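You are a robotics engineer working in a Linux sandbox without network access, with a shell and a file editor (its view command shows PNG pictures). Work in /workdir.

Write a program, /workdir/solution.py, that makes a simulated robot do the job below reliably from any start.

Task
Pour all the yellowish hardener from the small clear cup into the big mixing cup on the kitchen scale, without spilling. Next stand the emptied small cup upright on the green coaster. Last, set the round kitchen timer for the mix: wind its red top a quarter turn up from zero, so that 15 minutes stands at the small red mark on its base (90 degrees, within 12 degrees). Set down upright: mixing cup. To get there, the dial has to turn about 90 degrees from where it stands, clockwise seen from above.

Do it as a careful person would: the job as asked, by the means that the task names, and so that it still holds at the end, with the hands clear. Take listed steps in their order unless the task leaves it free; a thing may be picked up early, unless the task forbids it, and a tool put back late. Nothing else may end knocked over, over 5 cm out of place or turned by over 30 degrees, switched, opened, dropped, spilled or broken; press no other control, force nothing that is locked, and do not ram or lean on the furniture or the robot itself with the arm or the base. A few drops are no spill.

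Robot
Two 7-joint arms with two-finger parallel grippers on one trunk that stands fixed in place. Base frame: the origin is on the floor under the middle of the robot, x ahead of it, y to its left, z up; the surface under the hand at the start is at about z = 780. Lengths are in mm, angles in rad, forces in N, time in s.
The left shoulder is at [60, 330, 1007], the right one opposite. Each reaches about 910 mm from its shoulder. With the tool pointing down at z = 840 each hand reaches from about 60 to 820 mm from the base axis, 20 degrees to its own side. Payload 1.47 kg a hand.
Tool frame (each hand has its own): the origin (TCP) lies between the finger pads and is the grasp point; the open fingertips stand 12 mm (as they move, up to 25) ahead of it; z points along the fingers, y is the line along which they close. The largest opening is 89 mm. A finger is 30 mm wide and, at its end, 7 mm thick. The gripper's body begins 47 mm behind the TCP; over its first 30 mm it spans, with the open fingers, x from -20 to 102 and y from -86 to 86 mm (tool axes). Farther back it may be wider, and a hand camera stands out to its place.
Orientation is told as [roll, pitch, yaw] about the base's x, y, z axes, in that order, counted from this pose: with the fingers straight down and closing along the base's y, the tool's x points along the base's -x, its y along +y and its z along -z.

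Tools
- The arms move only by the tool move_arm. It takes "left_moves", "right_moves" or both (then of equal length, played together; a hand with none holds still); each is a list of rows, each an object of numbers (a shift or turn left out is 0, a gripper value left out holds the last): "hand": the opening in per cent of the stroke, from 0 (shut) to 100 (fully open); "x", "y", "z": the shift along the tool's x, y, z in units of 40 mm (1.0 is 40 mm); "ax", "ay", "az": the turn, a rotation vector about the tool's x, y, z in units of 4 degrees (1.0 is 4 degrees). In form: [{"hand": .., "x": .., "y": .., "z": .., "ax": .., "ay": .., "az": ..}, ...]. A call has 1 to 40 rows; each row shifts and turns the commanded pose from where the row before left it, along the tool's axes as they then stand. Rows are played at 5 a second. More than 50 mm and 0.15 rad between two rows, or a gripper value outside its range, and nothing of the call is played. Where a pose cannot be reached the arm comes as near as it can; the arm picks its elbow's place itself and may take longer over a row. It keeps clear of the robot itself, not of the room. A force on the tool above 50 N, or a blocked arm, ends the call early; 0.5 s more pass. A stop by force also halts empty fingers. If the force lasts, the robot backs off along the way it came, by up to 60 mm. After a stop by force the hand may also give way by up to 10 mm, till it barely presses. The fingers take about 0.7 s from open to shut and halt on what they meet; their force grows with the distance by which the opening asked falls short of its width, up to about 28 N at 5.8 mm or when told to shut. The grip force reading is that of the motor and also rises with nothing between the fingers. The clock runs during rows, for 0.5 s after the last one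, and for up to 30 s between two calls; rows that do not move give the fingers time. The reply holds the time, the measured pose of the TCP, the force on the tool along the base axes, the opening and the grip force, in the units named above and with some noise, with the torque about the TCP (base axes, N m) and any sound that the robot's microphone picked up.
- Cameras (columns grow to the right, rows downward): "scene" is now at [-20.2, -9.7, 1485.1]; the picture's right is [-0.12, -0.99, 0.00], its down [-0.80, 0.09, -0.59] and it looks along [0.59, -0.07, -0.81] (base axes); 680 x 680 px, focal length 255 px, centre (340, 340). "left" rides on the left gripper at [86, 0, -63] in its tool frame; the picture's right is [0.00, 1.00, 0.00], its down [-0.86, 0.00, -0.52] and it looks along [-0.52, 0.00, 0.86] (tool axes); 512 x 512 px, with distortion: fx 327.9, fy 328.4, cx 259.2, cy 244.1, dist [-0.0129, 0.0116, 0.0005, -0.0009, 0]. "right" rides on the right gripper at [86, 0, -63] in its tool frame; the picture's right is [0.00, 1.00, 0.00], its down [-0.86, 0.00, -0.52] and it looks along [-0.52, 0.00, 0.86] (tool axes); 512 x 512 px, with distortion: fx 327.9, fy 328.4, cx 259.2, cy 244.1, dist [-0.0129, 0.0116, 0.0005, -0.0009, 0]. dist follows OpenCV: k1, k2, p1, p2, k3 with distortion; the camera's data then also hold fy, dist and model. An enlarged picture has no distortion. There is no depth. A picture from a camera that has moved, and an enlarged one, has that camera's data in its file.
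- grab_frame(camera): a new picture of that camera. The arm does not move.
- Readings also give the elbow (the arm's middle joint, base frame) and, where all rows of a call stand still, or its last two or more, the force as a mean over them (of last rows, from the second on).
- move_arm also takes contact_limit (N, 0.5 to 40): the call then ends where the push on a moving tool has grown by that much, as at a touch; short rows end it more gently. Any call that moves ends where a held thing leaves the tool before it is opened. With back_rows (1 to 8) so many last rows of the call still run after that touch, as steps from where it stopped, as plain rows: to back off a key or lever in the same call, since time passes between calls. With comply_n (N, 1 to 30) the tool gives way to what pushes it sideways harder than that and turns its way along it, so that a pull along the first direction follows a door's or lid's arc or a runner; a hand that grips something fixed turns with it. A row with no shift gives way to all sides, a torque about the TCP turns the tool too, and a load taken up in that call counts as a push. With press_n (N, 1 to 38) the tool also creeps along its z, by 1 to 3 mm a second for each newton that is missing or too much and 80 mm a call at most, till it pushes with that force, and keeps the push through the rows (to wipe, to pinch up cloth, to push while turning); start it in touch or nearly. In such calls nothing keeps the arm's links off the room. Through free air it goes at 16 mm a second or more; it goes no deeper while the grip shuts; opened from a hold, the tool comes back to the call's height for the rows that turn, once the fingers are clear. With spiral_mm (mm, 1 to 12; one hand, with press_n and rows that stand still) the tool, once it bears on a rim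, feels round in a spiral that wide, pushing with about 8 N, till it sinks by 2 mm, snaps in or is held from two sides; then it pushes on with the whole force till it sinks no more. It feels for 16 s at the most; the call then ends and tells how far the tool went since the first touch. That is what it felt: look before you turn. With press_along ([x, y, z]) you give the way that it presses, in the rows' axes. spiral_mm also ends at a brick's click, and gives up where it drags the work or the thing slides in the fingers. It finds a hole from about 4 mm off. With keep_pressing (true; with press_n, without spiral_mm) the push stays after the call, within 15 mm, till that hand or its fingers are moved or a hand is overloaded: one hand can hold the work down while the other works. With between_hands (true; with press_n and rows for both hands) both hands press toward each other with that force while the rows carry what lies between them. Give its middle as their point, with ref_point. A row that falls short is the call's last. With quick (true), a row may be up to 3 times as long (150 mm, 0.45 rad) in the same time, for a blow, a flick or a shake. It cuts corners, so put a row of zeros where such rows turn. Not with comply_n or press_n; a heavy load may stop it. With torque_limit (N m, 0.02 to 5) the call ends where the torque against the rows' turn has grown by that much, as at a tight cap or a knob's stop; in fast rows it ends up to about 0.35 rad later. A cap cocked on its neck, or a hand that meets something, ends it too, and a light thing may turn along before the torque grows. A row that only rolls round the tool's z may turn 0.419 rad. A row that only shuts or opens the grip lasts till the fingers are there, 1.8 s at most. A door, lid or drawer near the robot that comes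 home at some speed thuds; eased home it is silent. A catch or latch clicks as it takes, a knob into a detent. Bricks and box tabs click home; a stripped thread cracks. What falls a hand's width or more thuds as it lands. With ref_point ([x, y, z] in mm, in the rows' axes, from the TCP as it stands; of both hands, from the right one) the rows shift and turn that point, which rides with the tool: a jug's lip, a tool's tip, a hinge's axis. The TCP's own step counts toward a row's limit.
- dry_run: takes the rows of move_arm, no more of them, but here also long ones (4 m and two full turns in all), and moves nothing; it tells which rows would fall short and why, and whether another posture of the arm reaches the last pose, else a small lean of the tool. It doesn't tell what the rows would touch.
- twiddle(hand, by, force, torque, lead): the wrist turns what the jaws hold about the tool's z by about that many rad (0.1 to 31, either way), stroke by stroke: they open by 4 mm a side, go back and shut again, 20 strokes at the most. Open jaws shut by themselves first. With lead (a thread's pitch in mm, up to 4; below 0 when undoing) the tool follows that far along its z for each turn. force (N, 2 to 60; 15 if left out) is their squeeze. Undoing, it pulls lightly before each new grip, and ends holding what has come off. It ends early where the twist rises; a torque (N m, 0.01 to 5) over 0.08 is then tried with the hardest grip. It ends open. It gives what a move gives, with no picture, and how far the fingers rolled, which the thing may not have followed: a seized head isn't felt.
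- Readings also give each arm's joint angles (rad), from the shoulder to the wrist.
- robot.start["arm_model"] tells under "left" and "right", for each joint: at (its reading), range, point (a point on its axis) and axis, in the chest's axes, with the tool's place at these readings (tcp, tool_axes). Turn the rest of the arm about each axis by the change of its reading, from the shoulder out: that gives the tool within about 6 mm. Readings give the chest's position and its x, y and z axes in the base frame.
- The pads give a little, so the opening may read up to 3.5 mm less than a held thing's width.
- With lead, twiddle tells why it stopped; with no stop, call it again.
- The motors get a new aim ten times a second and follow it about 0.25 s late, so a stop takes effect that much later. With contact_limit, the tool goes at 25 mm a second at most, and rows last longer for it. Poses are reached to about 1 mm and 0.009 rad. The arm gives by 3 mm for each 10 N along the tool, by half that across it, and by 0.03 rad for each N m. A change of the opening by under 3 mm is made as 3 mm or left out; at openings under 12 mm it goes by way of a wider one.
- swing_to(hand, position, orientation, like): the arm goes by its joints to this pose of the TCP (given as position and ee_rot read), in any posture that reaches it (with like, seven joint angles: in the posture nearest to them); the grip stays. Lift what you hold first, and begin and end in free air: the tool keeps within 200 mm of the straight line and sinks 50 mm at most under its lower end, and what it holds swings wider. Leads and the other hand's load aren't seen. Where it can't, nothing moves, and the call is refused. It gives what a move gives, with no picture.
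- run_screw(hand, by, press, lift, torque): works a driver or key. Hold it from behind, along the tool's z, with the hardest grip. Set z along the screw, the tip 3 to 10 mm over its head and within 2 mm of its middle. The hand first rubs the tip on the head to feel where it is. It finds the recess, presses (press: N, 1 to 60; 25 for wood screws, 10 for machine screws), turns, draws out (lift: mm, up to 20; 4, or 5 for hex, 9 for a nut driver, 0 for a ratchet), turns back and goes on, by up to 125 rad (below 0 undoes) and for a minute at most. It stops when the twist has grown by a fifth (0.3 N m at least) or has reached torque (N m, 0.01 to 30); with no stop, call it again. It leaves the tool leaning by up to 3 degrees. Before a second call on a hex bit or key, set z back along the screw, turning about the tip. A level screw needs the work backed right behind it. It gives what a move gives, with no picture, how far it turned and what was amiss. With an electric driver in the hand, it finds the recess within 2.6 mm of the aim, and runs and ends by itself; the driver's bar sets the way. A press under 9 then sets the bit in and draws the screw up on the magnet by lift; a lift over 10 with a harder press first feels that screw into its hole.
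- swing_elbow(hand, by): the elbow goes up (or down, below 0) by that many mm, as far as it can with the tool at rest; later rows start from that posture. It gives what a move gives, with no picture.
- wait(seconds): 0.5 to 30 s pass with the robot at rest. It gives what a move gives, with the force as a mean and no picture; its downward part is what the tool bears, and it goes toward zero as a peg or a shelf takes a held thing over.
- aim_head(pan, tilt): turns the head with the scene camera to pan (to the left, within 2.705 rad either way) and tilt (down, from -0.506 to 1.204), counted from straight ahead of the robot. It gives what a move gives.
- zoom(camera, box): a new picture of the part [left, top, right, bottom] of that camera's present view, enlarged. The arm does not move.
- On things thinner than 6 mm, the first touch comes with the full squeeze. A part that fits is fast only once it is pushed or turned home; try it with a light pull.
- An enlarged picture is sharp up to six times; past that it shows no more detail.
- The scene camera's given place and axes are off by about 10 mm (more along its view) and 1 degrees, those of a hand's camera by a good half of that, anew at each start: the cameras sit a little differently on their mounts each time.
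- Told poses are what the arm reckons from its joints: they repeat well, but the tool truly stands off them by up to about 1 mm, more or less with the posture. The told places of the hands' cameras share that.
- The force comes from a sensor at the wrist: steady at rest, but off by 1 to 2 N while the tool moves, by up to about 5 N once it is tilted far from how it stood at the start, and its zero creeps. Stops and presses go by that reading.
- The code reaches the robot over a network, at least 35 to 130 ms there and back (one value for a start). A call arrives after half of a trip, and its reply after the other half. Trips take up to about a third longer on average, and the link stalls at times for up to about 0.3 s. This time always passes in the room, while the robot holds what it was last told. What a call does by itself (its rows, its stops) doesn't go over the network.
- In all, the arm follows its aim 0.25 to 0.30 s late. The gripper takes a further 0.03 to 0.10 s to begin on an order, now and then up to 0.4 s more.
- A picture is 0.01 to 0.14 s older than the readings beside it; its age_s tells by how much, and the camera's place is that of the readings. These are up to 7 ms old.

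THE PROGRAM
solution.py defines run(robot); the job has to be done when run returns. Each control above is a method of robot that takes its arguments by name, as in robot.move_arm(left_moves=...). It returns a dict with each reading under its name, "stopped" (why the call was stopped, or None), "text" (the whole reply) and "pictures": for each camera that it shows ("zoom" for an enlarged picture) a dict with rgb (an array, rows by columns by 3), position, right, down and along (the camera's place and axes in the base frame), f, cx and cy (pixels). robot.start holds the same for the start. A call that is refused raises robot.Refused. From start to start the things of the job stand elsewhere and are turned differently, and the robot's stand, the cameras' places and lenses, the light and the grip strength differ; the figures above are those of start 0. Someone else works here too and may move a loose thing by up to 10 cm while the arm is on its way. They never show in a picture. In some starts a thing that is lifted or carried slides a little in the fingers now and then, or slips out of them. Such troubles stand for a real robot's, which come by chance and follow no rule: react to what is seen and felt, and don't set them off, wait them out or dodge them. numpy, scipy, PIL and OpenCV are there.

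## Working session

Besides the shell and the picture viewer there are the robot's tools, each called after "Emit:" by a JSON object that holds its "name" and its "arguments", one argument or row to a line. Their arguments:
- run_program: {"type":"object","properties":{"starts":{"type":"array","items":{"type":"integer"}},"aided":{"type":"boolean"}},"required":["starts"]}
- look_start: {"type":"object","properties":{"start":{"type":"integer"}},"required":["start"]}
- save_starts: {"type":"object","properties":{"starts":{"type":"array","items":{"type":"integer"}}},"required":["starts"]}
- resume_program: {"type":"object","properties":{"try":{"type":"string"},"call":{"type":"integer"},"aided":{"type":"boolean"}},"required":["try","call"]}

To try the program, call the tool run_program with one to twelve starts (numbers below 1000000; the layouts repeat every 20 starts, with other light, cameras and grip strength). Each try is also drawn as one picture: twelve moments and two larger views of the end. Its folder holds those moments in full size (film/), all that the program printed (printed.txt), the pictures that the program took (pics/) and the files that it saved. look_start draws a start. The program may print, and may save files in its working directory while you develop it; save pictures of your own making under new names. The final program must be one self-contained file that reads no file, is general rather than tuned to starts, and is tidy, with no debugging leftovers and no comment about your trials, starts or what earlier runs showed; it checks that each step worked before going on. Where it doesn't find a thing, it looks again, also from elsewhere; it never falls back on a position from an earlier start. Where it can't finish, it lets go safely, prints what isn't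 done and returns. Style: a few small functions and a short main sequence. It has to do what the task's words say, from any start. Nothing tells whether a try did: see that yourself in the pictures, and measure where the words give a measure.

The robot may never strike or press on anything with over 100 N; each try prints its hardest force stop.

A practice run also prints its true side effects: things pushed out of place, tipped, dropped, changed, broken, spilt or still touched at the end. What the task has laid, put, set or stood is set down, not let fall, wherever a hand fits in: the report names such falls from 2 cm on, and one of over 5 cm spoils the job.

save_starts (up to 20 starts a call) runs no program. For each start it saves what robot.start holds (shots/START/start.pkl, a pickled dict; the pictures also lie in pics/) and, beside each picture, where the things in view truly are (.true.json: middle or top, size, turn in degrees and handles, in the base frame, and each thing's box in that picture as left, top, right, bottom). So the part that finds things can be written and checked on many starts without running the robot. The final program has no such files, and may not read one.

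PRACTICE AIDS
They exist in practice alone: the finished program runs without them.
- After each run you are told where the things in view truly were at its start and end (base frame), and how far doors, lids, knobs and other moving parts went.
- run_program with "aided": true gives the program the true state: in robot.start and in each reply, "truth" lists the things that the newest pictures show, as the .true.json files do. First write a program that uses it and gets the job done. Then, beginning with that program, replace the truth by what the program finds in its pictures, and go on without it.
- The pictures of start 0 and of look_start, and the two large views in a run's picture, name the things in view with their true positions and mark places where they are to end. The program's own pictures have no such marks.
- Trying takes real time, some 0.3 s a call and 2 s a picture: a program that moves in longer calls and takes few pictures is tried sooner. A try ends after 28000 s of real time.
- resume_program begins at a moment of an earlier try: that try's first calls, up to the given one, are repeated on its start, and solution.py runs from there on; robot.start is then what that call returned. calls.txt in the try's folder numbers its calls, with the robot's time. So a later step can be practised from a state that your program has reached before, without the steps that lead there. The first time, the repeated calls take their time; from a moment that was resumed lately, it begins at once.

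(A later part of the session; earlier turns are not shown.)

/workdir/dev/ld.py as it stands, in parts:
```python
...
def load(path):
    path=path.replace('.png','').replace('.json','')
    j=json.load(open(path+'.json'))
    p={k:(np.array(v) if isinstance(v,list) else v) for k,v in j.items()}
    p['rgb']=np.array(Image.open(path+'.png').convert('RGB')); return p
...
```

```bash
cd /workdir && cat dev/sol.py
```

```text
"""Pour the hardener into the mixing cup, stand the small cup on the coaster, wind the timer.

Every thing of the job shows as a level circle of known size: a pale rim or a coloured disc.
The head camera gives a first guess, a hand camera the exact place. Lengths in mm, angles in rad.
"""
from collections import namedtuple

import cv2
import numpy as np
from scipy.optimize import least_squares
from scipy.spatial.transform import Rotation

TABLE = 780.0
TRIES = 5
UP = np.array([0.0, 0.0, 1.0])
LEVEL = np.eye(3)
DOWN = np.diag([-1.0, 1.0, -1.0])       # tool axes at roll, pitch and yaw 0
CAMERA = np.array([86.0, 0.0, -63.0])   # hand camera's place and view, in tool axes
SIGHT = np.array([-0.517, 0.0, 0.856])
STROKE = 88.9
CUP_GRIP = 66.0                         # opening asked while holding the thin cup
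CUP_DIP = np.radians(30)                # the fingers point this far below level on the cup
POUR_POSTURE = np.array([-0.2, 0.62, 0.6, 1.45, -1.45, 0.38, 1.25])
POUR_PATH = [(0, 125), (20, 115), (40, 95), (50, 80), (60, 70), (70, 62), (90, 58), (105, 58), (120, 62)]
WIND = np.radians(91.5)                 # a quarter turn, and what the timer runs down meanwhile


class Trouble(Exception):
    """A step cannot be finished."""


class Again(Trouble):
    """The cup has to be taken anew."""


class OutOfReach(Trouble):
    """The arm cannot get to a pose."""


# ---------------------------------------------------------------- geometry

def turn(vector):
    return Rotation.from_rotvec(vector).as_matrix()


def facing(azimuth):
    """Level axes whose x points along the azimuth."""
    return turn(azimuth * UP)


def azimuth_of(vector):
    return np.arctan2(vector[1], vector[0])


def dipped(dip):
    """Tool axes with the fingers along x, lowered by dip, and the camera on top."""
    return turn([0, dip - np.pi / 2, 0]) @ np.diag([1.0, -1.0, -1.0])


def circle(count):
    angles = np.linspace(0, 2 * np.pi, count, endpoint=False)
    return np.column_stack([np.cos(angles), np.sin(angles), np.zeros(count)])


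def apart(a, b):
    """Level distance between two points."""
    return np.hypot(*(a - b)[:2])


# ---------------------------------------------------------------- seeing

def pale(rgb):
    return np.log(rgb.min(axis=2))


def green(rgb):
    return np.log(rgb[..., 1] / rgb[..., 0])


def red(rgb):
    return -green(rgb)


def yellowish(rgb):
    return np.log(rgb[..., 1] ** 2 / (rgb[..., 0] * rgb[..., 2]))


Thing = namedtuple('Thing', 'name shade contrast is_rim radius height area')
SMALL_CUP = Thing('small cup', pale, 0.12, True, 42.0, 89.5, [(190, -200), (600, 480)])
BIG_CUP = Thing('mixing cup', pale, 0.12, True, 74.0, 184.0, [(640, -100), (940, 380)])
COASTER = Thing('coaster', green, 0.35, False, 48.0, 9.0, [(190, -230), (600, 480)])
TIMER = Thing('timer', red, 0.6, False, 30.5, 50.0, [(190, -560), (620, 140)])
GAP = 4.0                               # an outline is compared with what lies this far to each side


def project(pic, points):
    offset = points - pic['position']
    depth = np.maximum(offset @ pic['along'], 1)
    x, y = offset @ pic['right'] / depth, offset @ pic['down'] / depth
    k1, k2, p1, p2, k3 = pic.get('dist', [0] * 5)
    r2 = x * x + y * y
    gain = 1 + r2 * (k1 + r2 * (k2 + r2 * k3)) + 2 * (p1 * y + p2 * x)
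    return np.stack([pic['cx'] + pic['f'] * (x * gain + p2 * r2),
                     pic['cy'] + pic.get('fy', pic['f']) * (y * gain + p1 * r2)], axis=-1)


def sample(pic, shade, points):
    """The picture's shade at a grid of points in the room; nan outside the view."""
    rgb = cv2.GaussianBlur(pic['rgb'].astype(np.float32), (0, 0), 1.0) + 20
    pixels = project(pic, points).astype(np.float32)
    return cv2.remap(shade(rgb), pixels, None, cv2.INTER_LINEAR, borderValue=np.nan)


def enlarged(robot, camera, points):
    """An enlarged picture of the part of the view that holds the points."""
    pic = robot.grab_frame(camera=camera)['pictures'][camera]
    pixels, size = project(pic, points), len(pic['rgb'])
    side = min(np.ptp(pixels, axis=0).max(), size)
    corner = np.clip((pixels.min(axis=0) + pixels.max(axis=0) - side) / 2, 0, size - side)
    return robot.zoom(camera=camera, box=[int(v) for v in (*corner, *(corner + side))])['pictures']['zoom']


def outline(thing, inner, on, outer):
    """How clearly three shades across a line show the thing's outline; 1 is clear."""
    strength = on - np.maximum(inner, outer) if thing.is_rim else inner - outer
    return np.nan_to_num(strength) / thing.contrast


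def spot(pic, thing, middle, reach, axes=LEVEL):
    """The best place for the thing's circle in a plane, and how much of the part in view shows there."""
    nx, ny = np.broadcast_to(reach, 2).astype(int)
    pad = int(thing.radius + GAP + 1)
    grid = np.mgrid[-nx - pad:nx + pad + 1, -ny - pad:ny + pad + 1].transpose(1, 2, 0)
    plane, rays, score, in_view = sample(pic, thing.shade, middle + grid @ axes[:, :2].T), circle(48), 0, 0
    for ray in rays:
        corners = np.rint(pad + np.outer(thing.radius + GAP * np.array([-1, 0, 1]), ray[:2])).astype(int)
        shades = [plane[i:i + 2 * nx + 1, j:j + 2 * ny + 1] for i, j in corners]
        score += np.clip(outline(thing, *shades), -0.3, 1)
        in_view += np.isfinite(shades[2])
    score /= np.maximum(in_view, 0.6 * len(rays))
    i, j = np.unravel_index(score.argmax(), score.shape)
    return middle + axes @ [i - nx, j - ny, 0], score.max()


def fit(pic, thing, centre, axes):
    """Moves the thing's circle onto its outline in the picture."""
    eye, radii, rays = pic['position'], thing.radius + np.linspace(-4, 4, 33), circle(72) @ axes.T

    def misses(middle, sights, start):
        hits = eye + sights * ((middle - eye) @ axes[:, 2] / (sights @ axes[:, 2]))[:, None]
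        return np.r_[np.linalg.norm(hits - middle, axis=1) - thing.radius, (middle - start) / 60]

    for _ in range(3):
        strength = outline(thing, *[sample(pic, thing.shade, centre + (radii + side)[:, None, None] * rays)
                                    for side in (-GAP, 0, GAP)])
        clear = strength.max(axis=0) > 0.5
        weight = np.maximum(strength - strength.max(axis=0) / 2, 0)[:, clear]
        sights = centre + (radii @ weight / weight.sum(axis=0))[:, None] * rays[clear] - eye
        centre = least_squares(misses, centre, args=(sights, centre), loss='cauchy', f_scale=0.5).x
    return centre


def see(pic, thing, guess, reach, depth=30, axes=LEVEL, enough=0.55):
    """The centre of the thing's circle within reach and depth of the guess, or None."""
    steps = int(np.ceil(depth * thing.radius / (2 * np.linalg.norm(guess - pic['position']))))
    places = [spot(pic, thing, guess + shift * axes[:, 2], reach, axes)
              for shift in np.linspace(-depth, depth, 2 * steps + 1)]
    centre, score = max(places, key=lambda place: place[1])
    return fit(pic, thing, centre, axes) if score > enough else None


# ---------------------------------------------------------------- moving

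class Hold(namedtuple('Hold', 'offset grip')):
    """The tool's place and axes, told from the middle of the cup's rim in the cup's axes."""

    def tool(self, rim, axes):
        return rim + axes @ self.offset, axes @ self.grip

    def cup(self, position, tool_axes):
        axes = tool_axes @ self.grip.T
        return position - axes @ self.offset, axes


SIDE_HOLD = Hold(np.array([-9.5, 0.0, -32.0]), dipped(CUP_DIP))


class Arm:
    """One arm with its gripper and camera."""

    def __init__(self, robot, side):
        self.robot, self.side, self.state = robot, side, robot.start
        self.model = {key: np.array(value) for key, value in robot.start['arm_model'][side].items()}
        self.chest = np.array(robot.start['chest position'])
        self.shoulder = self.chest + self.model['point'][0]
        self.mount = np.zeros(6)        # shift and turn of the camera from its told place
        self.hold = None

    def read(self, name):
        return np.array(self.state[f'{self.side}_{name}'])

    def pose(self):
        return self.read('position'), Rotation.from_euler('xyz', self.read('ee_rot')).as_matrix() @ DOWN

    def polar(self, point):
        return apart(point, self.shoulder), azimuth_of(point - self.shoulder)

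    def forward(self, joints):
        axes, origin = LEVEL, self.chest
        for step, point in zip(turn(self.model['axis'] * (joints - self.model['at'])[:, None]), self.model['point']):
            axes, origin = axes @ step, origin + axes @ (point - step @ point)
        return origin + axes @ self.model['tcp'], axes @ self.model['tool_axes'].T

    def solve(self, position, axes, like):
        """The joint angles for a pose that lie nearest to `like`."""
        def misses(joints):
            reached, reached_axes = self.forward(joints)
            twist = Rotation.from_matrix(reached_axes @ axes.T).as_rotvec()
            return np.r_[(reached - position) / 300, twist, 0.01 * (joints - like)]

        low, high = (self.model['range'] + [0.03, -0.03]).T
        best = least_squares(misses, np.clip(like, low, high), bounds=(low, high))
        if np.linalg.norm(best.fun[:6]) > 0.01:
            raise OutOfReach(f'the {self.side} hand cannot reach {position.round()}')
        return best.x

    def note(self, reply, may_touch=False):
        """Takes in a reply; raises if the cup is gone or the move was stopped unasked."""
        self.state = reply
        if self.hold and self.read('width') < CUP_GRIP + 1:
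            self.hold = None
            raise Again('the cup slipped out of the fingers')
        if reply['stopped'] and not may_touch:
            raise Trouble(reply['stopped'])
        return bool(reply['stopped'])

    def play(self, rows, **options):
        """Plays rows; tells whether they ended at a touch."""
        for first in range(0, len(rows), 40):
            reply = self.robot.move_arm(**{f'{self.side}_moves': rows[first:first + 40]}, **options)
            if self.note(reply, 'contact_limit' in options):
                return True
        return False

    def line(self, poses, step=25, twist=0.08, **options):
        """Moves through poses on straight lines, by at most step and twist a row."""
        (position, axes), rows = self.pose(), []
        for goal, goal_axes in poses:
            shift, spin = goal - position, Rotation.from_matrix(axes.T @ goal_axes).as_rotvec()
            count = int(max(np.linalg.norm(shift) / step, np.linalg.norm(spin) / twist)) + 1
            for done in range(count):
                move = shift @ axes @ turn(spin * done / count) / 40
                values = np.r_[move, np.degrees(spin) / 4] / count
                rows.append(dict(zip(('x', 'y', 'z', 'ax', 'ay', 'az'), values.tolist())))
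            position, axes = goal, goal_axes
        return self.play(rows, **options)

    def shift(self, *offsets, **options):
        position, axes = self.pose()
        return self.line([(position + offset, axes) for offset in offsets], **options)

    def swing(self, position, axes, like):
        """Goes by the joints to a pose, in the posture nearest to `like`."""
        angles = Rotation.from_matrix(axes @ DOWN).as_euler('xyz')
        joints = self.solve(position, axes, like)
        try:
            self.note(self.robot.swing_to(hand=self.side, position=position.tolist(),
                                          orientation=angles.tolist(), like=joints.tolist()))
        except self.robot.Refused as why:
            raise OutOfReach(str(why)) from why

    def grip(self, opening):
        self.play([{'hand': 100 * opening / STROKE}, {}])

    def picture(self, around=None):
        """A picture, enlarged around a point if one is given, with the camera's true place in it."""
        if around is None:
            pic = self.robot.grab_frame(camera=self.side)['pictures'][self.side]
        else:
            pic = enlarged(self.robot, self.side, around + 60 * circle(8))
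        told = np.column_stack([pic['right'], pic['down'], pic['along']])
        right, down, along = (told @ turn(self.mount[3:])).T
        return dict(pic, position=pic['position'] + told @ self.mount[:3], right=right, down=down, along=along)


# ---------------------------------------------------------------- finding

def guesses(robot, thing):
    """Places where the thing may be: as the head sees it from three sides, then a grid over its area."""
    low, high = np.array(thing.area, float)
    z = TABLE + thing.height
    corners = np.array([[x, y, z] for x in (low[0] - 50, high[0] + 50) for y in (low[1] - 50, high[1] + 50)])
    for pan in (0, 0.4, -0.4):
        robot.aim_head(pan=pan, tilt=0.9)
        centre, score = spot(enlarged(robot, 'scene', corners), thing, corners.mean(axis=0), (high - low) / 2)
        if score > 0.2:
            yield centre
    for x in np.arange(low[0] + 100, high[0], 200):
        for y in np.arange(low[1] + 100, high[1], 200):
            yield np.array([x, y, z])


def find(arm, thing, hover):
    """Takes the hand's camera to one guess after another until it sees the thing."""
    for guess in guesses(arm.robot, thing):
        try:
            hover(arm, guess)
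        except OutOfReach:
            continue
        centre = see(arm.picture(), thing, guess, 130)
        if centre is not None:
            return centre
    raise Trouble(f'the {thing.name} was not found')


def survey(arm, thing, guess, poses):
    """Looks at the thing from several poses, which tells both its place and how the camera sits.

    Gives the centre and the views, or None where the views disagree, as when the thing was moved."""
    views, before, arm.mount = [], arm.mount, np.zeros(6)
    for pose in poses:
        try:
            arm.swing(*pose)
        except OutOfReach:
            continue
        pic = arm.picture(around=guess)
        centre = see(pic, thing, guess, 30)
        if centre is None:
            break
        views.append((pic, centre))
    else:
        def misses(x):
            errors = [x[:6] / [5, 5, 12, 0.01, 0.01, 0.01], [(x[8] - guess[2]) / 3]]
            for pic, centre in views:
                told = np.column_stack([pic['right'], pic['down'], pic['along']])
                seen = x[:3] + turn(x[3:6]) @ ((centre - pic['position']) @ told)
                errors.append((pic['position'] + told @ seen - x[6:]) / 0.6)
            return np.concatenate(errors)

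        best = least_squares(misses, np.r_[np.zeros(6), guess], x_scale='jac')
        if len(views) >= 3 and np.abs(best.fun[7:]).max() < 4:
            arm.mount = best.x[:6]
            return best.x[6:], views
    arm.mount = before
    return None


# ---------------------------------------------------------------- the small cup

def side_approach(arm, point):
    """The level axes and the posture in which the left hand comes at a point on the table from the side."""
    distance, radial = arm.polar(point)
    postures = np.array([[-1.4, 0.5, 0.1, 2.66, -2.64, -1.04, 0.0], [-1.3, 0.58, 0.3, 2.5, -2.35, -1.0, 0.2],
                         [-1.1, 0.65, 0.45, 2.35, -1.8, -0.85, 0.25], [-0.7, 0.75, 0.4, 2.08, -1.1, -0.65, 0.2]])
    like = np.array([np.interp(distance, [130, 250, 420, 620], joint) for joint in postures.T])
    like[0] -= radial
    return facing(radial - np.radians(np.interp(distance, [200, 620], [75, 28]))), like


def cup_view(arm, point, distance, dip=1.03, around=0.0):
    """Pose and posture with the point in the middle of the left camera's view, by default from straight above."""
    level, like = side_approach(arm, point)
    axes = facing(around) @ level @ dipped(dip)
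    return point - axes @ (CAMERA + distance * SIGHT), axes, like


def hover_empty(arm, point):
    arm.swing(*cup_view(arm, np.r_[point[:2], TABLE + SMALL_CUP.height], 270))


def withdraw(arm):
    """Opens the hand and takes it back and up, clear of the cup."""
    arm.hold = None
    arm.grip(STROKE)
    back = -70 * SIDE_HOLD.cup(*arm.pose())[1][:, 0]
    arm.shift(back, back + 80 * UP, step=15)


def reach_for_cup(arm, rim):
    """Brings the open fingers round the cup, looking on the way; tells whether it stayed in its place."""
    level, like = side_approach(arm, rim)
    arm.swing(*cup_view(arm, rim, 190, CUP_DIP))
    for offset, step in (([-70, 0, 20], 25), ([-45, 0, 0], 12), ([0, 0, 0], 12)):
        seen = see(arm.picture(), SMALL_CUP, rim, 20, depth=5)
        if seen is None or apart(seen, rim) > 5:
            return False
        arm.line([SIDE_HOLD.tool(seen + level @ offset, level)], step=step)
    seen = see(arm.picture(), SMALL_CUP, rim, 20, depth=5)
    return seen is not None and apart(seen, rim) < 5


def check_hold(arm):
    """Measures how the cup sits in the fingers now, and gives the picture."""
    position, axes = arm.pose()
    rim, cup_axes = arm.hold.cup(position, axes)
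    pic = arm.picture()
    seen = see(pic, SMALL_CUP, rim, 15, depth=15, axes=cup_axes)
    if seen is not None:
        arm.hold = arm.hold._replace(offset=(position - seen) @ cup_axes)
    return pic


def take_cup(arm):
    """Finds the small cup, grips it from the side and lifts it."""
    for _ in range(TRIES):
        rim = find(arm, SMALL_CUP, hover_empty)
        if not arm.mount.any():
            rim[2] = TABLE + SMALL_CUP.height
            aside = 1.1 if arm.polar(rim)[0] > 330 else -1.2
            views = [cup_view(arm, rim, 270), cup_view(arm, rim, 180, around=aside),
                     cup_view(arm, rim, 180), cup_view(arm, rim, 190, CUP_DIP)]
            found = survey(arm, SMALL_CUP, rim, views)
            if not found:
                continue
            rim = found[0]
        if reach_for_cup(arm, rim):
            arm.grip(CUP_GRIP + 10)
            arm.grip(CUP_GRIP)
            if arm.read('width') > CUP_GRIP + 2:
                arm.hold = SIDE_HOLD
                arm.shift(20 * UP, step=8)
                check_hold(arm)
                arm.shift(80 * UP, step=20)
                return
        withdraw(arm)
    raise Trouble('the small cup could not be gripped')


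def carry(arm, rim, level, like):
    """Carries the cup upright on a straight line, in steps that lead the arm into the posture `like`."""
    start, start_axes = arm.hold.cup(*arm.pose())
    joints, goal = arm.read('joint angles'), arm.solve(*arm.hold.tool(rim, level), like)
    heading = azimuth_of(start_axes[:, 0])
    swing = azimuth_of(level[:, 0] @ facing(heading))
    for share in np.linspace(0, 1, int(np.abs(goal - joints).max() / 0.33) + 2)[1:]:
        pose = arm.hold.tool(start + share * (rim - start), facing(heading + share * swing))
        try:
            arm.swing(*pose, joints + share * (goal - joints))
        except OutOfReach:
            arm.line([pose], step=20, twist=0.06)
    check_hold(arm)


# ---------------------------------------------------------------- pouring

def hover_before_big(arm, big):
    """Carries the cup to where the camera sees the mixing cup past it, higher than that cup's rim."""
    radial = arm.polar(big)[1]
    rim = big + facing(radial) @ [-270, 0, 0]
    rim[2] = TABLE + BIG_CUP.height + 115
    like = np.array([-0.75 - radial, 0.45, 0.55, 2.1, -1.55, -0.6, 0.75])
    carry(arm, rim, facing(radial - 0.25), like)


def pour_pose(big, level, degrees, height):
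    """The small cup's rim and axes, tipped to the right with its lip over the mixing cup."""
    axes = level @ turn([np.radians(degrees), 0, 0])
    return big + level @ [0, 8, height] + axes @ [0, SMALL_CUP.radius, 0], axes


def liquid_share(arm):
    """The share of the tipped cup's inside that shows yellowish."""
    pic = check_hold(arm)
    rim, axes = arm.hold.cup(*arm.pose())
    tint = sample(pic, yellowish, rim + np.linspace(4, 38, 35)[:, None, None] * circle(120) @ axes.T)
    return np.mean(tint > np.nanmedian(tint) + 0.15)


def tip_out(arm, big, level):
    """Tips the cup slowly, lets it drain and rights it again; tells whether it is empty."""
    def follow(path, twist):
        arm.line([arm.hold.tool(*pour_pose(big, level, *point)) for point in path], step=12, twist=twist)

    for path, twist in ((POUR_PATH[:3], 0.06), (POUR_PATH[3:7], 0.025), (POUR_PATH[7:], 0.04)):
        follow(path, twist)
        check_hold(arm)
    for _ in range(TRIES):
        arm.note(arm.robot.wait(seconds=8))
        empty = liquid_share(arm) < 0.02
        if empty:
            break
    follow(POUR_PATH[-2::-1] + [(0, 150)], 0.08)
    return empty


def pour(arm):
    for _ in range(TRIES):
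        big = find(arm, BIG_CUP, hover_before_big)
        big[2] = TABLE + BIG_CUP.height
        radial = arm.polar(big)[1]
        level = facing(radial + 0.26)
        carry(arm, *pour_pose(big, level, 0, 150), POUR_POSTURE)
        seen = see(arm.picture(), BIG_CUP, big, 40, depth=5, enough=0.3)
        done = seen is not None and apart(seen, big) < 20 and tip_out(arm, np.r_[seen[:2], big[2]], level)
        hover_before_big(arm, big)
        if done:
            return
    raise Trouble('the hardener could not be poured out')


# ---------------------------------------------------------------- setting down

def hover_loaded(arm, point):
    """Carries the cup to where the camera sees the point through it."""
    level, like = side_approach(arm, point)
    carry(arm, np.r_[point[:2], TABLE + SMALL_CUP.height + 110] - 60 * level[:, 0], level, like)


def set_down(arm):
    """Lowers the cup until it stands, lets go and withdraws."""
    clearance = arm.hold.cup(*arm.pose())[0][2] - SMALL_CUP.height - TABLE
    arm.shift(-(clearance + 4) * UP, step=3, contact_limit=3)
    withdraw(arm)


def stand_on_coaster(arm):
    """Stands the cup on the coaster and gives the place where it stands."""
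    for _ in range(TRIES):
        coaster = find(arm, COASTER, hover_loaded)
        rim = np.r_[coaster[:2], TABLE + COASTER.height + SMALL_CUP.height]
        level = side_approach(arm, rim)[0]
        arm.line([arm.hold.tool(rim + height * UP, level) for height in (80, 15)])
        seen = see(check_hold(arm), COASTER, coaster, 25, depth=5)
        if seen is not None and apart(seen, coaster) < 8:
            break
        arm.shift(85 * UP)
    else:
        raise Trouble('the coaster did not stay in its place')
    arm.line([arm.hold.tool(np.r_[seen[:2], rim[2] + 8], level)], step=8)
    set_down(arm)
    hover_empty(arm, rim)
    pic = arm.picture()
    standing, under = see(pic, SMALL_CUP, rim, 40, depth=5), see(pic, COASTER, coaster, 40, depth=5)
    if standing is None or under is None or apart(standing, under) > 12:
        raise Again('the cup does not stand on the coaster')
    return standing


def with_cup(arm, step):
    """Does a step with the cup in the hand, taking the cup anew where that is needed."""
    for _ in range(TRIES):
        try:
            if not arm.hold:
                take_cup(arm)
            return step(arm)
        except Again as why:
            print(why)
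            if arm.read('width') < STROKE - 3:
                withdraw(arm)
    raise Trouble('the cup was lost too often')


# ---------------------------------------------------------------- the timer

def hover_timer(arm, point):
    """Points the right hand down over a point; near the shoulder the wrist has to fold the other way."""
    distance, radial = arm.polar(point)
    if distance < 290:
        yaw, like = radial + 0.53, [radial + 0.9, -0.6, -0.55, 2.4, 2.8, -1.3, 0]
    else:
        yaw, like = radial + np.pi, [radial, -0.2, 0, 2.2, 0, 1.2, 0]
    like[6] = -2.4
    arm.swing(np.r_[point[:2], TABLE + 240], facing(yaw - like[6]) @ DOWN, np.array(like))


def over_timer(arm, timer, roll):
    """Pose and posture just over the timer, with the last joint at `roll`."""
    like = arm.read('joint angles')
    yaw = azimuth_of(-arm.pose()[1][:, 0]) + like[6] - roll
    return np.r_[timer[:2], TABLE + 95], facing(yaw) @ DOWN, np.r_[like[:6], roll]


def turn_dial(arm, timer, angle, cup):
    """Turns the timer's top clockwise, pressing on it so that the base stays; the fingers keep away from the cup."""
    across = azimuth_of(-arm.pose()[1][:, 0]) + arm.read('joint angles')[6] - azimuth_of(cup - timer)
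    arm.swing(*over_timer(arm, timer, (across + np.pi / 2) % np.pi - np.pi / 2 - angle / 2))
    seen = see(arm.picture(), TIMER, timer, 30, depth=5)
    if seen is None or apart(seen, timer) > 4:
        return
    if not arm.line([(np.r_[timer[:2], TABLE + 60], arm.pose()[1])], step=5, contact_limit=6):
        arm.grip(66)
        arm.grip(0)
        if arm.read('width') > 55:
            count = int(abs(angle) / 0.1) + 1
            arm.play([{}] * 5, press_n=10)
            arm.play([{}] * 3 + [{'az': float(np.degrees(angle)) / 4 / count}] * count + [{}] * 3, press_n=10)
        arm.grip(STROKE)
    arm.shift(50 * UP, step=15)


def wind_timer(arm, cup):
    turned = False
    for _ in range(2 * TRIES):
        timer = find(arm, TIMER, hover_timer)
        timer[2] = TABLE + TIMER.height
        found = survey(arm, TIMER, timer, [over_timer(arm, timer, roll) for roll in np.linspace(-2.4, 2.4, 5)])
        if not found:
            continue
        if turned:
            arm.shift(120 * UP)
            return
        turn_dial(arm, found[0], WIND, cup)
        turned = True
    raise Trouble('the timer could not be set')


# ---------------------------------------------------------------- the job

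def run(robot):
    left, right = Arm(robot, 'left'), Arm(robot, 'right')
    for arm in (right, left):
        arm.line([(arm.shoulder + [290, 0, 200], DOWN)], step=40)
    with_cup(left, pour)
    cup = with_cup(left, stand_on_coaster)
    hover_empty(left, left.shoulder + [320, 120, 0])
    wind_timer(right, cup)
```

```bash
cd /workdir && cat dev/wrap.py && ls runs dev && cat dev/ld.py dev/mont.py
```

```text
# ======== dev logging ========
import time, traceback, pickle
_run, _see, _spot, _survey, _check, _share = run, see, spot, survey, check_hold, liquid_share
LOG = []; TR = {}; ST = {'n': 0, 't': 0, 'best': 0, 'r': None}
NAMES = {'small cup': 'small mixing cup', 'mixing cup': 'mixing cup', 'coaster': 'resin coaster', 'timer': 'dial'}
def log(*a, show=False):
    s = '%3d %5.1f ' % (ST['n'], ST['t']) + ' '.join(str(np.round(x, 1).tolist()) if isinstance(x, np.ndarray) else str(x) for x in a)
    LOG.append(s)
    if show and ST.setdefault('shown', []).append(1) is None and len(ST['shown']) <= 7: print(s[:130])
class Spy:
    def __init__(s, robot): s._r = robot; s.start = robot.start; s.Refused = robot.Refused; s._t(robot.start)
    def _t(s, r):
        for t in r.get('truth', []) or []:
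            n = t['name']
            if n not in ('small mixing cup', 'mixing cup', 'resin coaster', 'dial', 'kitchen timer', 'kitchen scale', 'funnel'): continue
            old = TR.get(n); TR[n] = t
            if n == 'small mixing cup' and ST['r'] and ST['r']['left_width'] < 80:
                p = np.array(ST['r']['left_position']); R = Rotation.from_euler('xyz', ST['r']['left_ee_rot']).as_matrix() @ DOWN
                it = R.T @ (np.array(t['centre']) - p); o = ST.get('it'); ST['it'] = it
                if o is not None and np.linalg.norm(it - o) > 2.5: log('SLID', o, it, 'tilt', t.get('tilt'), t['centre'], show=True)
            elif old and np.linalg.norm(np.array(t['centre']) - old['centre']) > 2.5 and not (n == 'small mixing cup' and ST.pop('it', None) is not None):
                log('MOVED', n, old['centre'], t['centre'], 'tilt', t.get('tilt'), show=True)
    def __getattr__(s, name):
        f = getattr(s._r, name)
        def g(**kw):
            ST['n'] += 1
            try: r = f(**kw)
            except s.Refused as e: log('REFUSED', name, str(e)[:150], show=True); raise
            if 't' in r: ST['t'] = r['t']
            if 'left_position' in r:
                ST['r'] = r
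                if name in ('move_arm', 'swing_to'):
                    h = kw.get('hand') or ('left' if 'left_moves' in kw else 'right')
                    e = np.round(np.array(r[h + '_joint angles']) - kw['like'], 2).tolist() if 'like' in kw else ''
                    log(name, h, r[h + '_position'], 'w', r[h + '_width'], 'g', r[h + '_grasp_force'], 'F', r[h + '_ft_force'], 'q', np.round(r[h + '_joint angles'], 2).tolist(), 'DEV %s' % e if e and np.abs(e).max() > 0.15 else '')
                    extra = [l for l in r['text'].split('\n') if any(k in l for k in ('short', 'sound', 'heard', 'thud', 'click'))]
                    if extra: log('TEXT', extra, show=True)
                if r['stopped']: log('STOP', r['stopped'][:130], show='changed by as much' not in r['stopped'])
            if r.get('pictures'): s._t(r)
            return r
        return g
def true_centre(thing):
    t = TR.get(NAMES[thing.name])
    return None if t is None else np.r_[t['centre'][:2], t['foot_top_z'][1] if 'foot_top_z' in t else TABLE + thing.height]
def spot(pic, thing, middle, reach, axes=LEVEL):
    c, s = _spot(pic, thing, middle, reach, axes); ST['best'] = max(ST['best'], s)
    if np.ndim(reach):
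        t = true_centre(thing); log('HEAD', thing.name, c, '%.2f' % s, 'err', None if t is None else c - t)
    return c, s
def see(pic, thing, guess, reach, **kw):
    ST['best'] = 0; t0 = time.time(); c = _see(pic, thing, guess, reach, **kw); t = true_centre(thing)
    log('SEE', thing.name, reach, c, 'score %.2f' % ST['best'], 'err', None if t is None or c is None else c - t, '%.1fs' % (time.time() - t0), show=c is None)
    return c
def survey(arm, thing, guess, poses):
    f = _survey(arm, thing, guess, poses); t = true_centre(thing)
    log('SURVEY', thing.name, f and f[0], 'err', None if t is None or not f else f[0] - t, 'mount', arm.mount[:3], np.degrees(arm.mount[3:]), 'dial', TR.get('dial', {}).get('now'), show=not f)
    if f and thing is TIMER: pickle.dump((f, TR.get('dial'), TR.get('kitchen timer')), open('timer_%d.pkl' % ST['n'], 'wb'))
    return f
def check_hold(arm):
    p = _check(arm); log('HOLD', arm.hold.offset, 'true', ST.get('it'), TR.get('small mixing cup', {}).get('tilt')); return p
def liquid_share(arm):
    v = _share(arm); log('LIQUID %.3f' % v); return v
def run(robot):
    try: _run(Spy(robot))
    except Exception: log(traceback.format_exc()[-600:]); print(traceback.format_exc()[-160:])
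    log('END', show=True)
    open('log.txt', 'w').write('\n'.join(LOG) + '\n')
dev:
exp.py
k4.py
kin.py
ld.py
lib.py
looks.sh
mont.py
plan.py
plan2.py
plan3.py
plan4.py
r1.py
sim.py
sol.py
st.py
t1.py
t2.py
t3.py
t4.py
t5.py
t6.py
t7.py
tour.py
vis.py
wrap.py

runs:
002_start0
003_start8
004_start8
005_start12
006_start2
006_start4
007_start4
008_start4
009_start8
010_start2
010_start4
011_start1
011_start12
011_start2
012_start1
012_start2
013_start1
014_start0
014_start10
014_start11
014_start3
014_start5
014_start6
014_start7
014_start9
import json, numpy as np
from PIL import Image
def load(path):
    path=path.replace('.png','').replace('.json','')
    j=json.load(open(path+'.json'))
    p={k:(np.array(v) if isinstance(v,list) else v) for k,v in j.items()}
    p['rgb']=np.array(Image.open(path+'.png').convert('RGB')); return p
def truth(path):
    j=json.load(open(path+'.true.json'))
    return {t['name']:t for t in (j if isinstance(j,list) else j.get('things',[]))}
import sys
from PIL import Image
def mont(files, out, cols=3, size=512):
    rows=(len(files)+cols-1)//cols
    im=Image.new('RGB',(cols*size,rows*size))
    for j,f in enumerate(files):
        a=f if isinstance(f,Image.Image) else (Image.open(f) if isinstance(f,str) else Image.fromarray(f))
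        a=a.convert('RGB'); s=size/max(a.size)
        im.paste(a.resize((int(a.size[0]*s),int(a.size[1]*s)),Image.LANCZOS),((j%cols)*size,(j//cols)*size))
    im.save(out)
if __name__=='__main__':
    mont(sys.argv[4:], sys.argv[1], int(sys.argv[2]), int(sys.argv[3]))
```

```bash
cd /workdir && ls runs/014_start*/ | head -100; ls runs/014_start3/pics | wc -l; tail -60 runs/014_start3/log.txt | cut -c1-200
```

```text
runs/014_start0/:
calls.txt
film
film.png
log.txt
pics
printed.txt
solution.py
timer_114.pkl
timer_163.pkl

runs/014_start10/:
calls.txt
film
film.png
log.txt
pics
printed.txt
solution.py
timer_123.pkl
timer_94.pkl

runs/014_start11/:
calls.txt
film
film.png
log.txt
pics
printed.txt
solution.py
timer_123.pkl
timer_94.pkl

runs/014_start3/:
calls.txt
film
film.png
log.txt
pics
printed.txt
solution.py

runs/014_start5/:
calls.txt
film
film.png
log.txt
pics
printed.txt
solution.py
timer_98.pkl

runs/014_start6/:
calls.txt
film
film.png
log.txt
pics
printed.txt
solution.py
timer_96.pkl

runs/014_start7/:
calls.txt
film
film.png
log.txt
pics
printed.txt
solution.py
timer_127.pkl

runs/014_start9/:
calls.txt
film
film.png
log.txt
pics
printed.txt
solution.py
timer_255.pkl
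332
254 255.7 MOVED glove box [623.0, -681.0, 813.0] [647.0, -156.0, 812.0] tilt 0
254 255.7 MOVED glove box [647.0, -156.0, 812.0] [623.0, -681.0, 813.0] tilt 0
255 255.7 MOVED glove box [623.0, -681.0, 813.0] [647.0, -156.0, 812.0] tilt 0
255 255.7 MOVED glove box [647.0, -156.0, 812.0] [623.0, -681.0, 813.0] tilt 0
255 255.7 SEE timer 30 [422.8, -307.2, 844.4] score 1.00 err [-12.2, 0.8, 14.4] 0.1s
255 255.7 SURVEY timer None err None mount [0.0, 0.0, 0.0] [0.0, 0.0, 0.0] dial 1.0
257 256.9 MOVED glove box [623.0, -681.0, 813.0] [647.0, -156.0, 812.0] tilt 0
257 256.9 MOVED glove box [647.0, -156.0, 812.0] [623.0, -681.0, 813.0] tilt 0
258 256.9 MOVED glove box [623.0, -681.0, 813.0] [647.0, -156.0, 812.0] tilt 0
258 256.9 MOVED glove box [647.0, -156.0, 812.0] [623.0, -681.0, 813.0] tilt 0
258 256.9 HEAD timer [445.0, -332.0, 830.0] 0.64 err [10.0, -24.0, 0.0]
259 263.4 swing_to right [445.3, -332.0, 1020.4] w 88.7 g 0.1 F [0.4, -0.3, 0.4] q [0.02, -0.32, -0.02, 2.21, -0.0, 1.24, -2.4] 
260 263.4 MOVED glove box [623.0, -681.0, 813.0] [647.0, -156.0, 812.0] tilt 0
260 263.4 MOVED latex glove [609.0, -644.0, 853.0] [619.0, -672.0, 846.0] tilt None
260 263.4 MOVED glove box [647.0, -156.0, 812.0] [623.0, -681.0, 813.0] tilt 0
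260 263.4 SEE timer 130 [436.3, -295.5, 837.9] score 0.97 err [1.3, 12.5, 7.9] 0.1s
261 264.8 swing_to right [436.5, -295.2, 875.8] w 88.7 g 0.1 F [0.3, -0.4, 0.4] q [0.07, -0.17, 0.02, 2.51, 0.01, 0.8, -2.31] 
262 264.8 MOVED glove box [623.0, -681.0, 813.0] [647.0, -156.0, 812.0] tilt 0
262 264.8 MOVED latex glove [619.0, -672.0, 846.0] [609.0, -644.0, 853.0] tilt None
262 264.8 MOVED glove box [647.0, -156.0, 812.0] [623.0, -681.0, 813.0] tilt 0
263 264.8 MOVED glove box [623.0, -681.0, 813.0] [647.0, -156.0, 812.0] tilt 0
263 264.8 MOVED glove box [647.0, -156.0, 812.0] [623.0, -681.0, 813.0] tilt 0
263 264.8 SEE timer 30 [435.1, -292.4, 844.9] score 1.00 err [0.1, 15.6, 14.9] 0.1s
264 267.1 swing_to right [436.2, -295.2, 874.8] w 88.7 g 0.0 F [0.2, -0.4, 0.4] q [0.05, -0.17, 0.04, 2.51, 0.01, 0.8, -1.12] 
265 267.1 MOVED glove box [623.0, -681.0, 813.0] [647.0, -156.0, 812.0] tilt 0
265 267.1 MOVED glove box [647.0, -156.0, 812.0] [623.0, -681.0, 813.0] tilt 0
266 267.1 MOVED glove box [623.0, -681.0, 813.0] [647.0, -156.0, 812.0] tilt 0
266 267.1 MOVED glove box [647.0, -156.0, 812.0] [623.0, -681.0, 813.0] tilt 0
266 267.1 SEE timer 30 [449.6, -301.6, 845.3] score 0.94 err [14.6, 6.4, 15.3] 0.1s
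267 269.5 swing_to right [436.2, -295.2, 874.8] w 88.7 g 0.1 F [0.1, -0.4, 0.3] q [0.03, -0.17, 0.06, 2.51, 0.01, 0.8, 0.09] 
268 269.5 MOVED glove box [623.0, -681.0, 813.0] [647.0, -156.0, 812.0] tilt 0
268 269.5 MOVED glove box [647.0, -156.0, 812.0] [623.0, -681.0, 813.0] tilt 0
269 269.5 MOVED glove box [623.0, -681.0, 813.0] [647.0, -156.0, 812.0] tilt 0
269 269.5 MOVED glove box [647.0, -156.0, 812.0] [623.0, -681.0, 813.0] tilt 0
269 269.5 SEE timer 30 [443.9, -318.3, 842.7] score 1.00 err [8.9, -10.3, 12.7] 0.1s
270 271.9 swing_to right [436.2, -295.1, 874.9] w 88.7 g 0.1 F [0.3, -0.4, 0.7] q [0.01, -0.17, 0.08, 2.51, 0.02, 0.8, 1.28] 
271 271.9 MOVED glove box [623.0, -681.0, 813.0] [647.0, -156.0, 812.0] tilt 0
271 271.9 MOVED glove box [647.0, -156.0, 812.0] [623.0, -681.0, 813.0] tilt 0
272 271.9 MOVED glove box [623.0, -681.0, 813.0] [647.0, -156.0, 812.0] tilt 0
272 271.9 MOVED glove box [647.0, -156.0, 812.0] [623.0, -681.0, 813.0] tilt 0
272 271.9 SEE timer 30 [429.3, -317.8, 840.6] score 1.00 err [-5.7, -9.8, 10.6] 0.1s
273 274.3 swing_to right [436.1, -295.7, 875.0] w 88.7 g 0.0 F [0.3, 0.1, 0.6] q [-0.02, -0.17, 0.11, 2.51, 0.03, 0.8, 2.47] 
274 274.3 MOVED glove box [623.0, -681.0, 813.0] [647.0, -156.0, 812.0] tilt 0
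274 274.3 MOVED glove box [647.0, -156.0, 812.0] [623.0, -681.0, 813.0] tilt 0
275 274.3 MOVED glove box [623.0, -681.0, 813.0] [647.0, -156.0, 812.0] tilt 0
275 274.3 MOVED glove box [647.0, -156.0, 812.0] [623.0, -681.0, 813.0] tilt 0
275 274.3 SEE timer 30 [422.4, -307.1, 844.9] score 1.00 err [-12.6, 0.9, 14.9] 0.1s
275 274.3 SURVEY timer None err None mount [0.0, 0.0, 0.0] [0.0, 0.0, 0.0] dial 1.0
275 274.3 Traceback (most recent call last):
  File "solution.py", line 682, in run
    try: _run(Spy(robot))
         ~~~~^^^^^^^^^^^^
  File "solution.py", line 616, in run
    wind_timer(right, cup)
    ~~~~~~~~~~^^^^^^^^^^^^
  File "solution.py", line 604, in wind_timer
    raise Trouble('the timer could not be set')
<run_path>.Trouble: the timer could not be set

275 274.3 END
```

```bash
cd /workdir && ls runs/*/timer_*.pkl; cat shots/0/*/*.true.json 2>/dev/null | head -5; ls shots/0 shots/0/*; python3 - <<'E'
import json,glob
f=glob.glob('/workdir/shots/0/**/*scene*.true.json',recursive=True)[0]
j=json.load(open(f))
for t in (j if isinstance(j,list) else j.get('things')): print(json.dumps(t)[:400])
E
```

```text
runs/012_start2/timer_127.pkl
runs/012_start2/timer_98.pkl
runs/014_start0/timer_114.pkl
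runs/014_start0/timer_163.pkl
runs/014_start10/timer_123.pkl
runs/014_start10/timer_94.pkl
runs/014_start11/timer_123.pkl
runs/014_start11/timer_94.pkl
runs/014_start5/timer_98.pkl
runs/014_start6/timer_96.pkl
runs/014_start7/timer_127.pkl
runs/014_start9/timer_255.pkl
{"time_s": 0.0, "things": [{"name": "small mixing cup", "centre": [294.0, 117.0, 825.0], "size": [80.0, 78.0, 90.0], "yaw": -168.0, "tilt": 0, "foot_top_z": [780.0, 870.0], "box": [189, 12, 271, 107]}, {"name": "mixing cup", "centre": [799.0, 135.0, 882.0], "size": [146.0, 142.0, 163.0], "yaw": 75.0, "tilt": 0, "foot_top_z": [800.0, 964.0], "box": [207, 319, 301, 440]}, {"name": "resin coaster", "centre": [267.0, -35.0, 784.0], "size": [96.0, 96.0, 9.0], "yaw": 167.0, "tilt": 0, "foot_top_z": [780.0, 789.0], "box": [74, -12, 153, 79]}, {"name": "dial", "centre": [261.0, -160.0, 828.0], "moves": "turns", "axis": [0.0, 0.0, -1.0], "pivot": [261.0, -160.0, 819.0], "now": 0.0, "shut_open": [0.0, 355.0], "box": [-11, -3, 26, 62]}]}{"time_s": 0.0, "things": [{"name": "small mixing cup", "centre": [294.0, 117.0, 825.0], "size": [80.0, 78.0, 90.0], "yaw": -168.0, "tilt": 0, "foot_top_z": [780.0, 870.0], "box": [380, 65, 457, 136]}, {"name": "mixing cup", "centre": [799.0, 135.0, 882.0], "size": [146.0, 142.0, 163.0], "yaw": 75.0, "tilt": 0, "foot_top_z": [800.0, 964.0], "box": [338, 311, 414, 414]}, {"name": "resin coaster", "centre": [267.0, -35.0, 784.0], "size": [96.0, 96.0, 9.0], "yaw": 167.0, "tilt": 0, "foot_top_z": [780.0, 789.0], "box": [276, 38, 338, 108]}, {"name": "dial", "centre": [261.0, -160.0, 828.0], "moves": "turns", "axis": [0.0, 0.0, -1.0], "pivot": [261.0, -160.0, 819.0], "now": 0.0, "shut_open": [0.0, 355.0], "box": [201, 48, 245, 97]}]}{"time_s": 0.0, "things": [{"name": "small mixing cup", "centre":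 [294.0, 117.0, 825.0], "size": [80.0, 78.0, 90.0], "yaw": -168.0, "tilt": 0, "foot_top_z": [780.0, 870.0], "box": [258, 373, 293, 412]}, {"name": "mixing cup", "centre": [799.0, 135.0, 882.0], "size": [146.0, 142.0, 163.0], "yaw": 75.0, "tilt": 0, "foot_top_z": [800.0, 964.0], "box": [249, 231, 294, 290]}, {"name": "resin coaster", "centre": [267.0, -35.0, 784.0], "size": [96.0, 96.0, 9.0], "yaw": 167.0, "tilt": 0, "foot_top_z": [780.0, 789.0], "box": [318, 389, 351, 421]}, {"name": "dial", "centre": [261.0, -160.0, 828.0], "moves": "turns", "axis": [0.0, 0.0, -1.0], "pivot": [261.0, -160.0, 819.0], "now": 0.0, "shut_open": [0.0, 355.0], "box": [368, 385, 391, 408]}]}shots/0/start.pkl

shots/0:
pics
start.pkl

shots/0/pics:
000_left.json
000_left.png
000_left.true.json
000_right.json
000_right.png
000_right.true.json
000_scene.json
000_scene.png
000_scene.true.json
{"name": "small mixing cup", "centre": [294.0, 117.0, 825.0], "size": [80.0, 78.0, 90.0], "yaw": -168.0, "tilt": 0, "foot_top_z": [780.0, 870.0], "box": [258, 373, 293, 412]}
{"name": "mixing cup", "centre": [799.0, 135.0, 882.0], "size": [146.0, 142.0, 163.0], "yaw": 75.0, "tilt": 0, "foot_top_z": [800.0, 964.0], "box": [249, 231, 294, 290]}
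{"name": "resin coaster", "centre": [267.0, -35.0, 784.0], "size": [96.0, 96.0, 9.0], "yaw": 167.0, "tilt": 0, "foot_top_z": [780.0, 789.0], "box": [318, 389, 351, 421]}
{"name": "dial", "centre": [261.0, -160.0, 828.0], "moves": "turns", "axis": [0.0, 0.0, -1.0], "pivot": [261.0, -160.0, 819.0], "now": 0.0, "shut_open": [0.0, 355.0], "box": [368, 385, 391, 408]}
```

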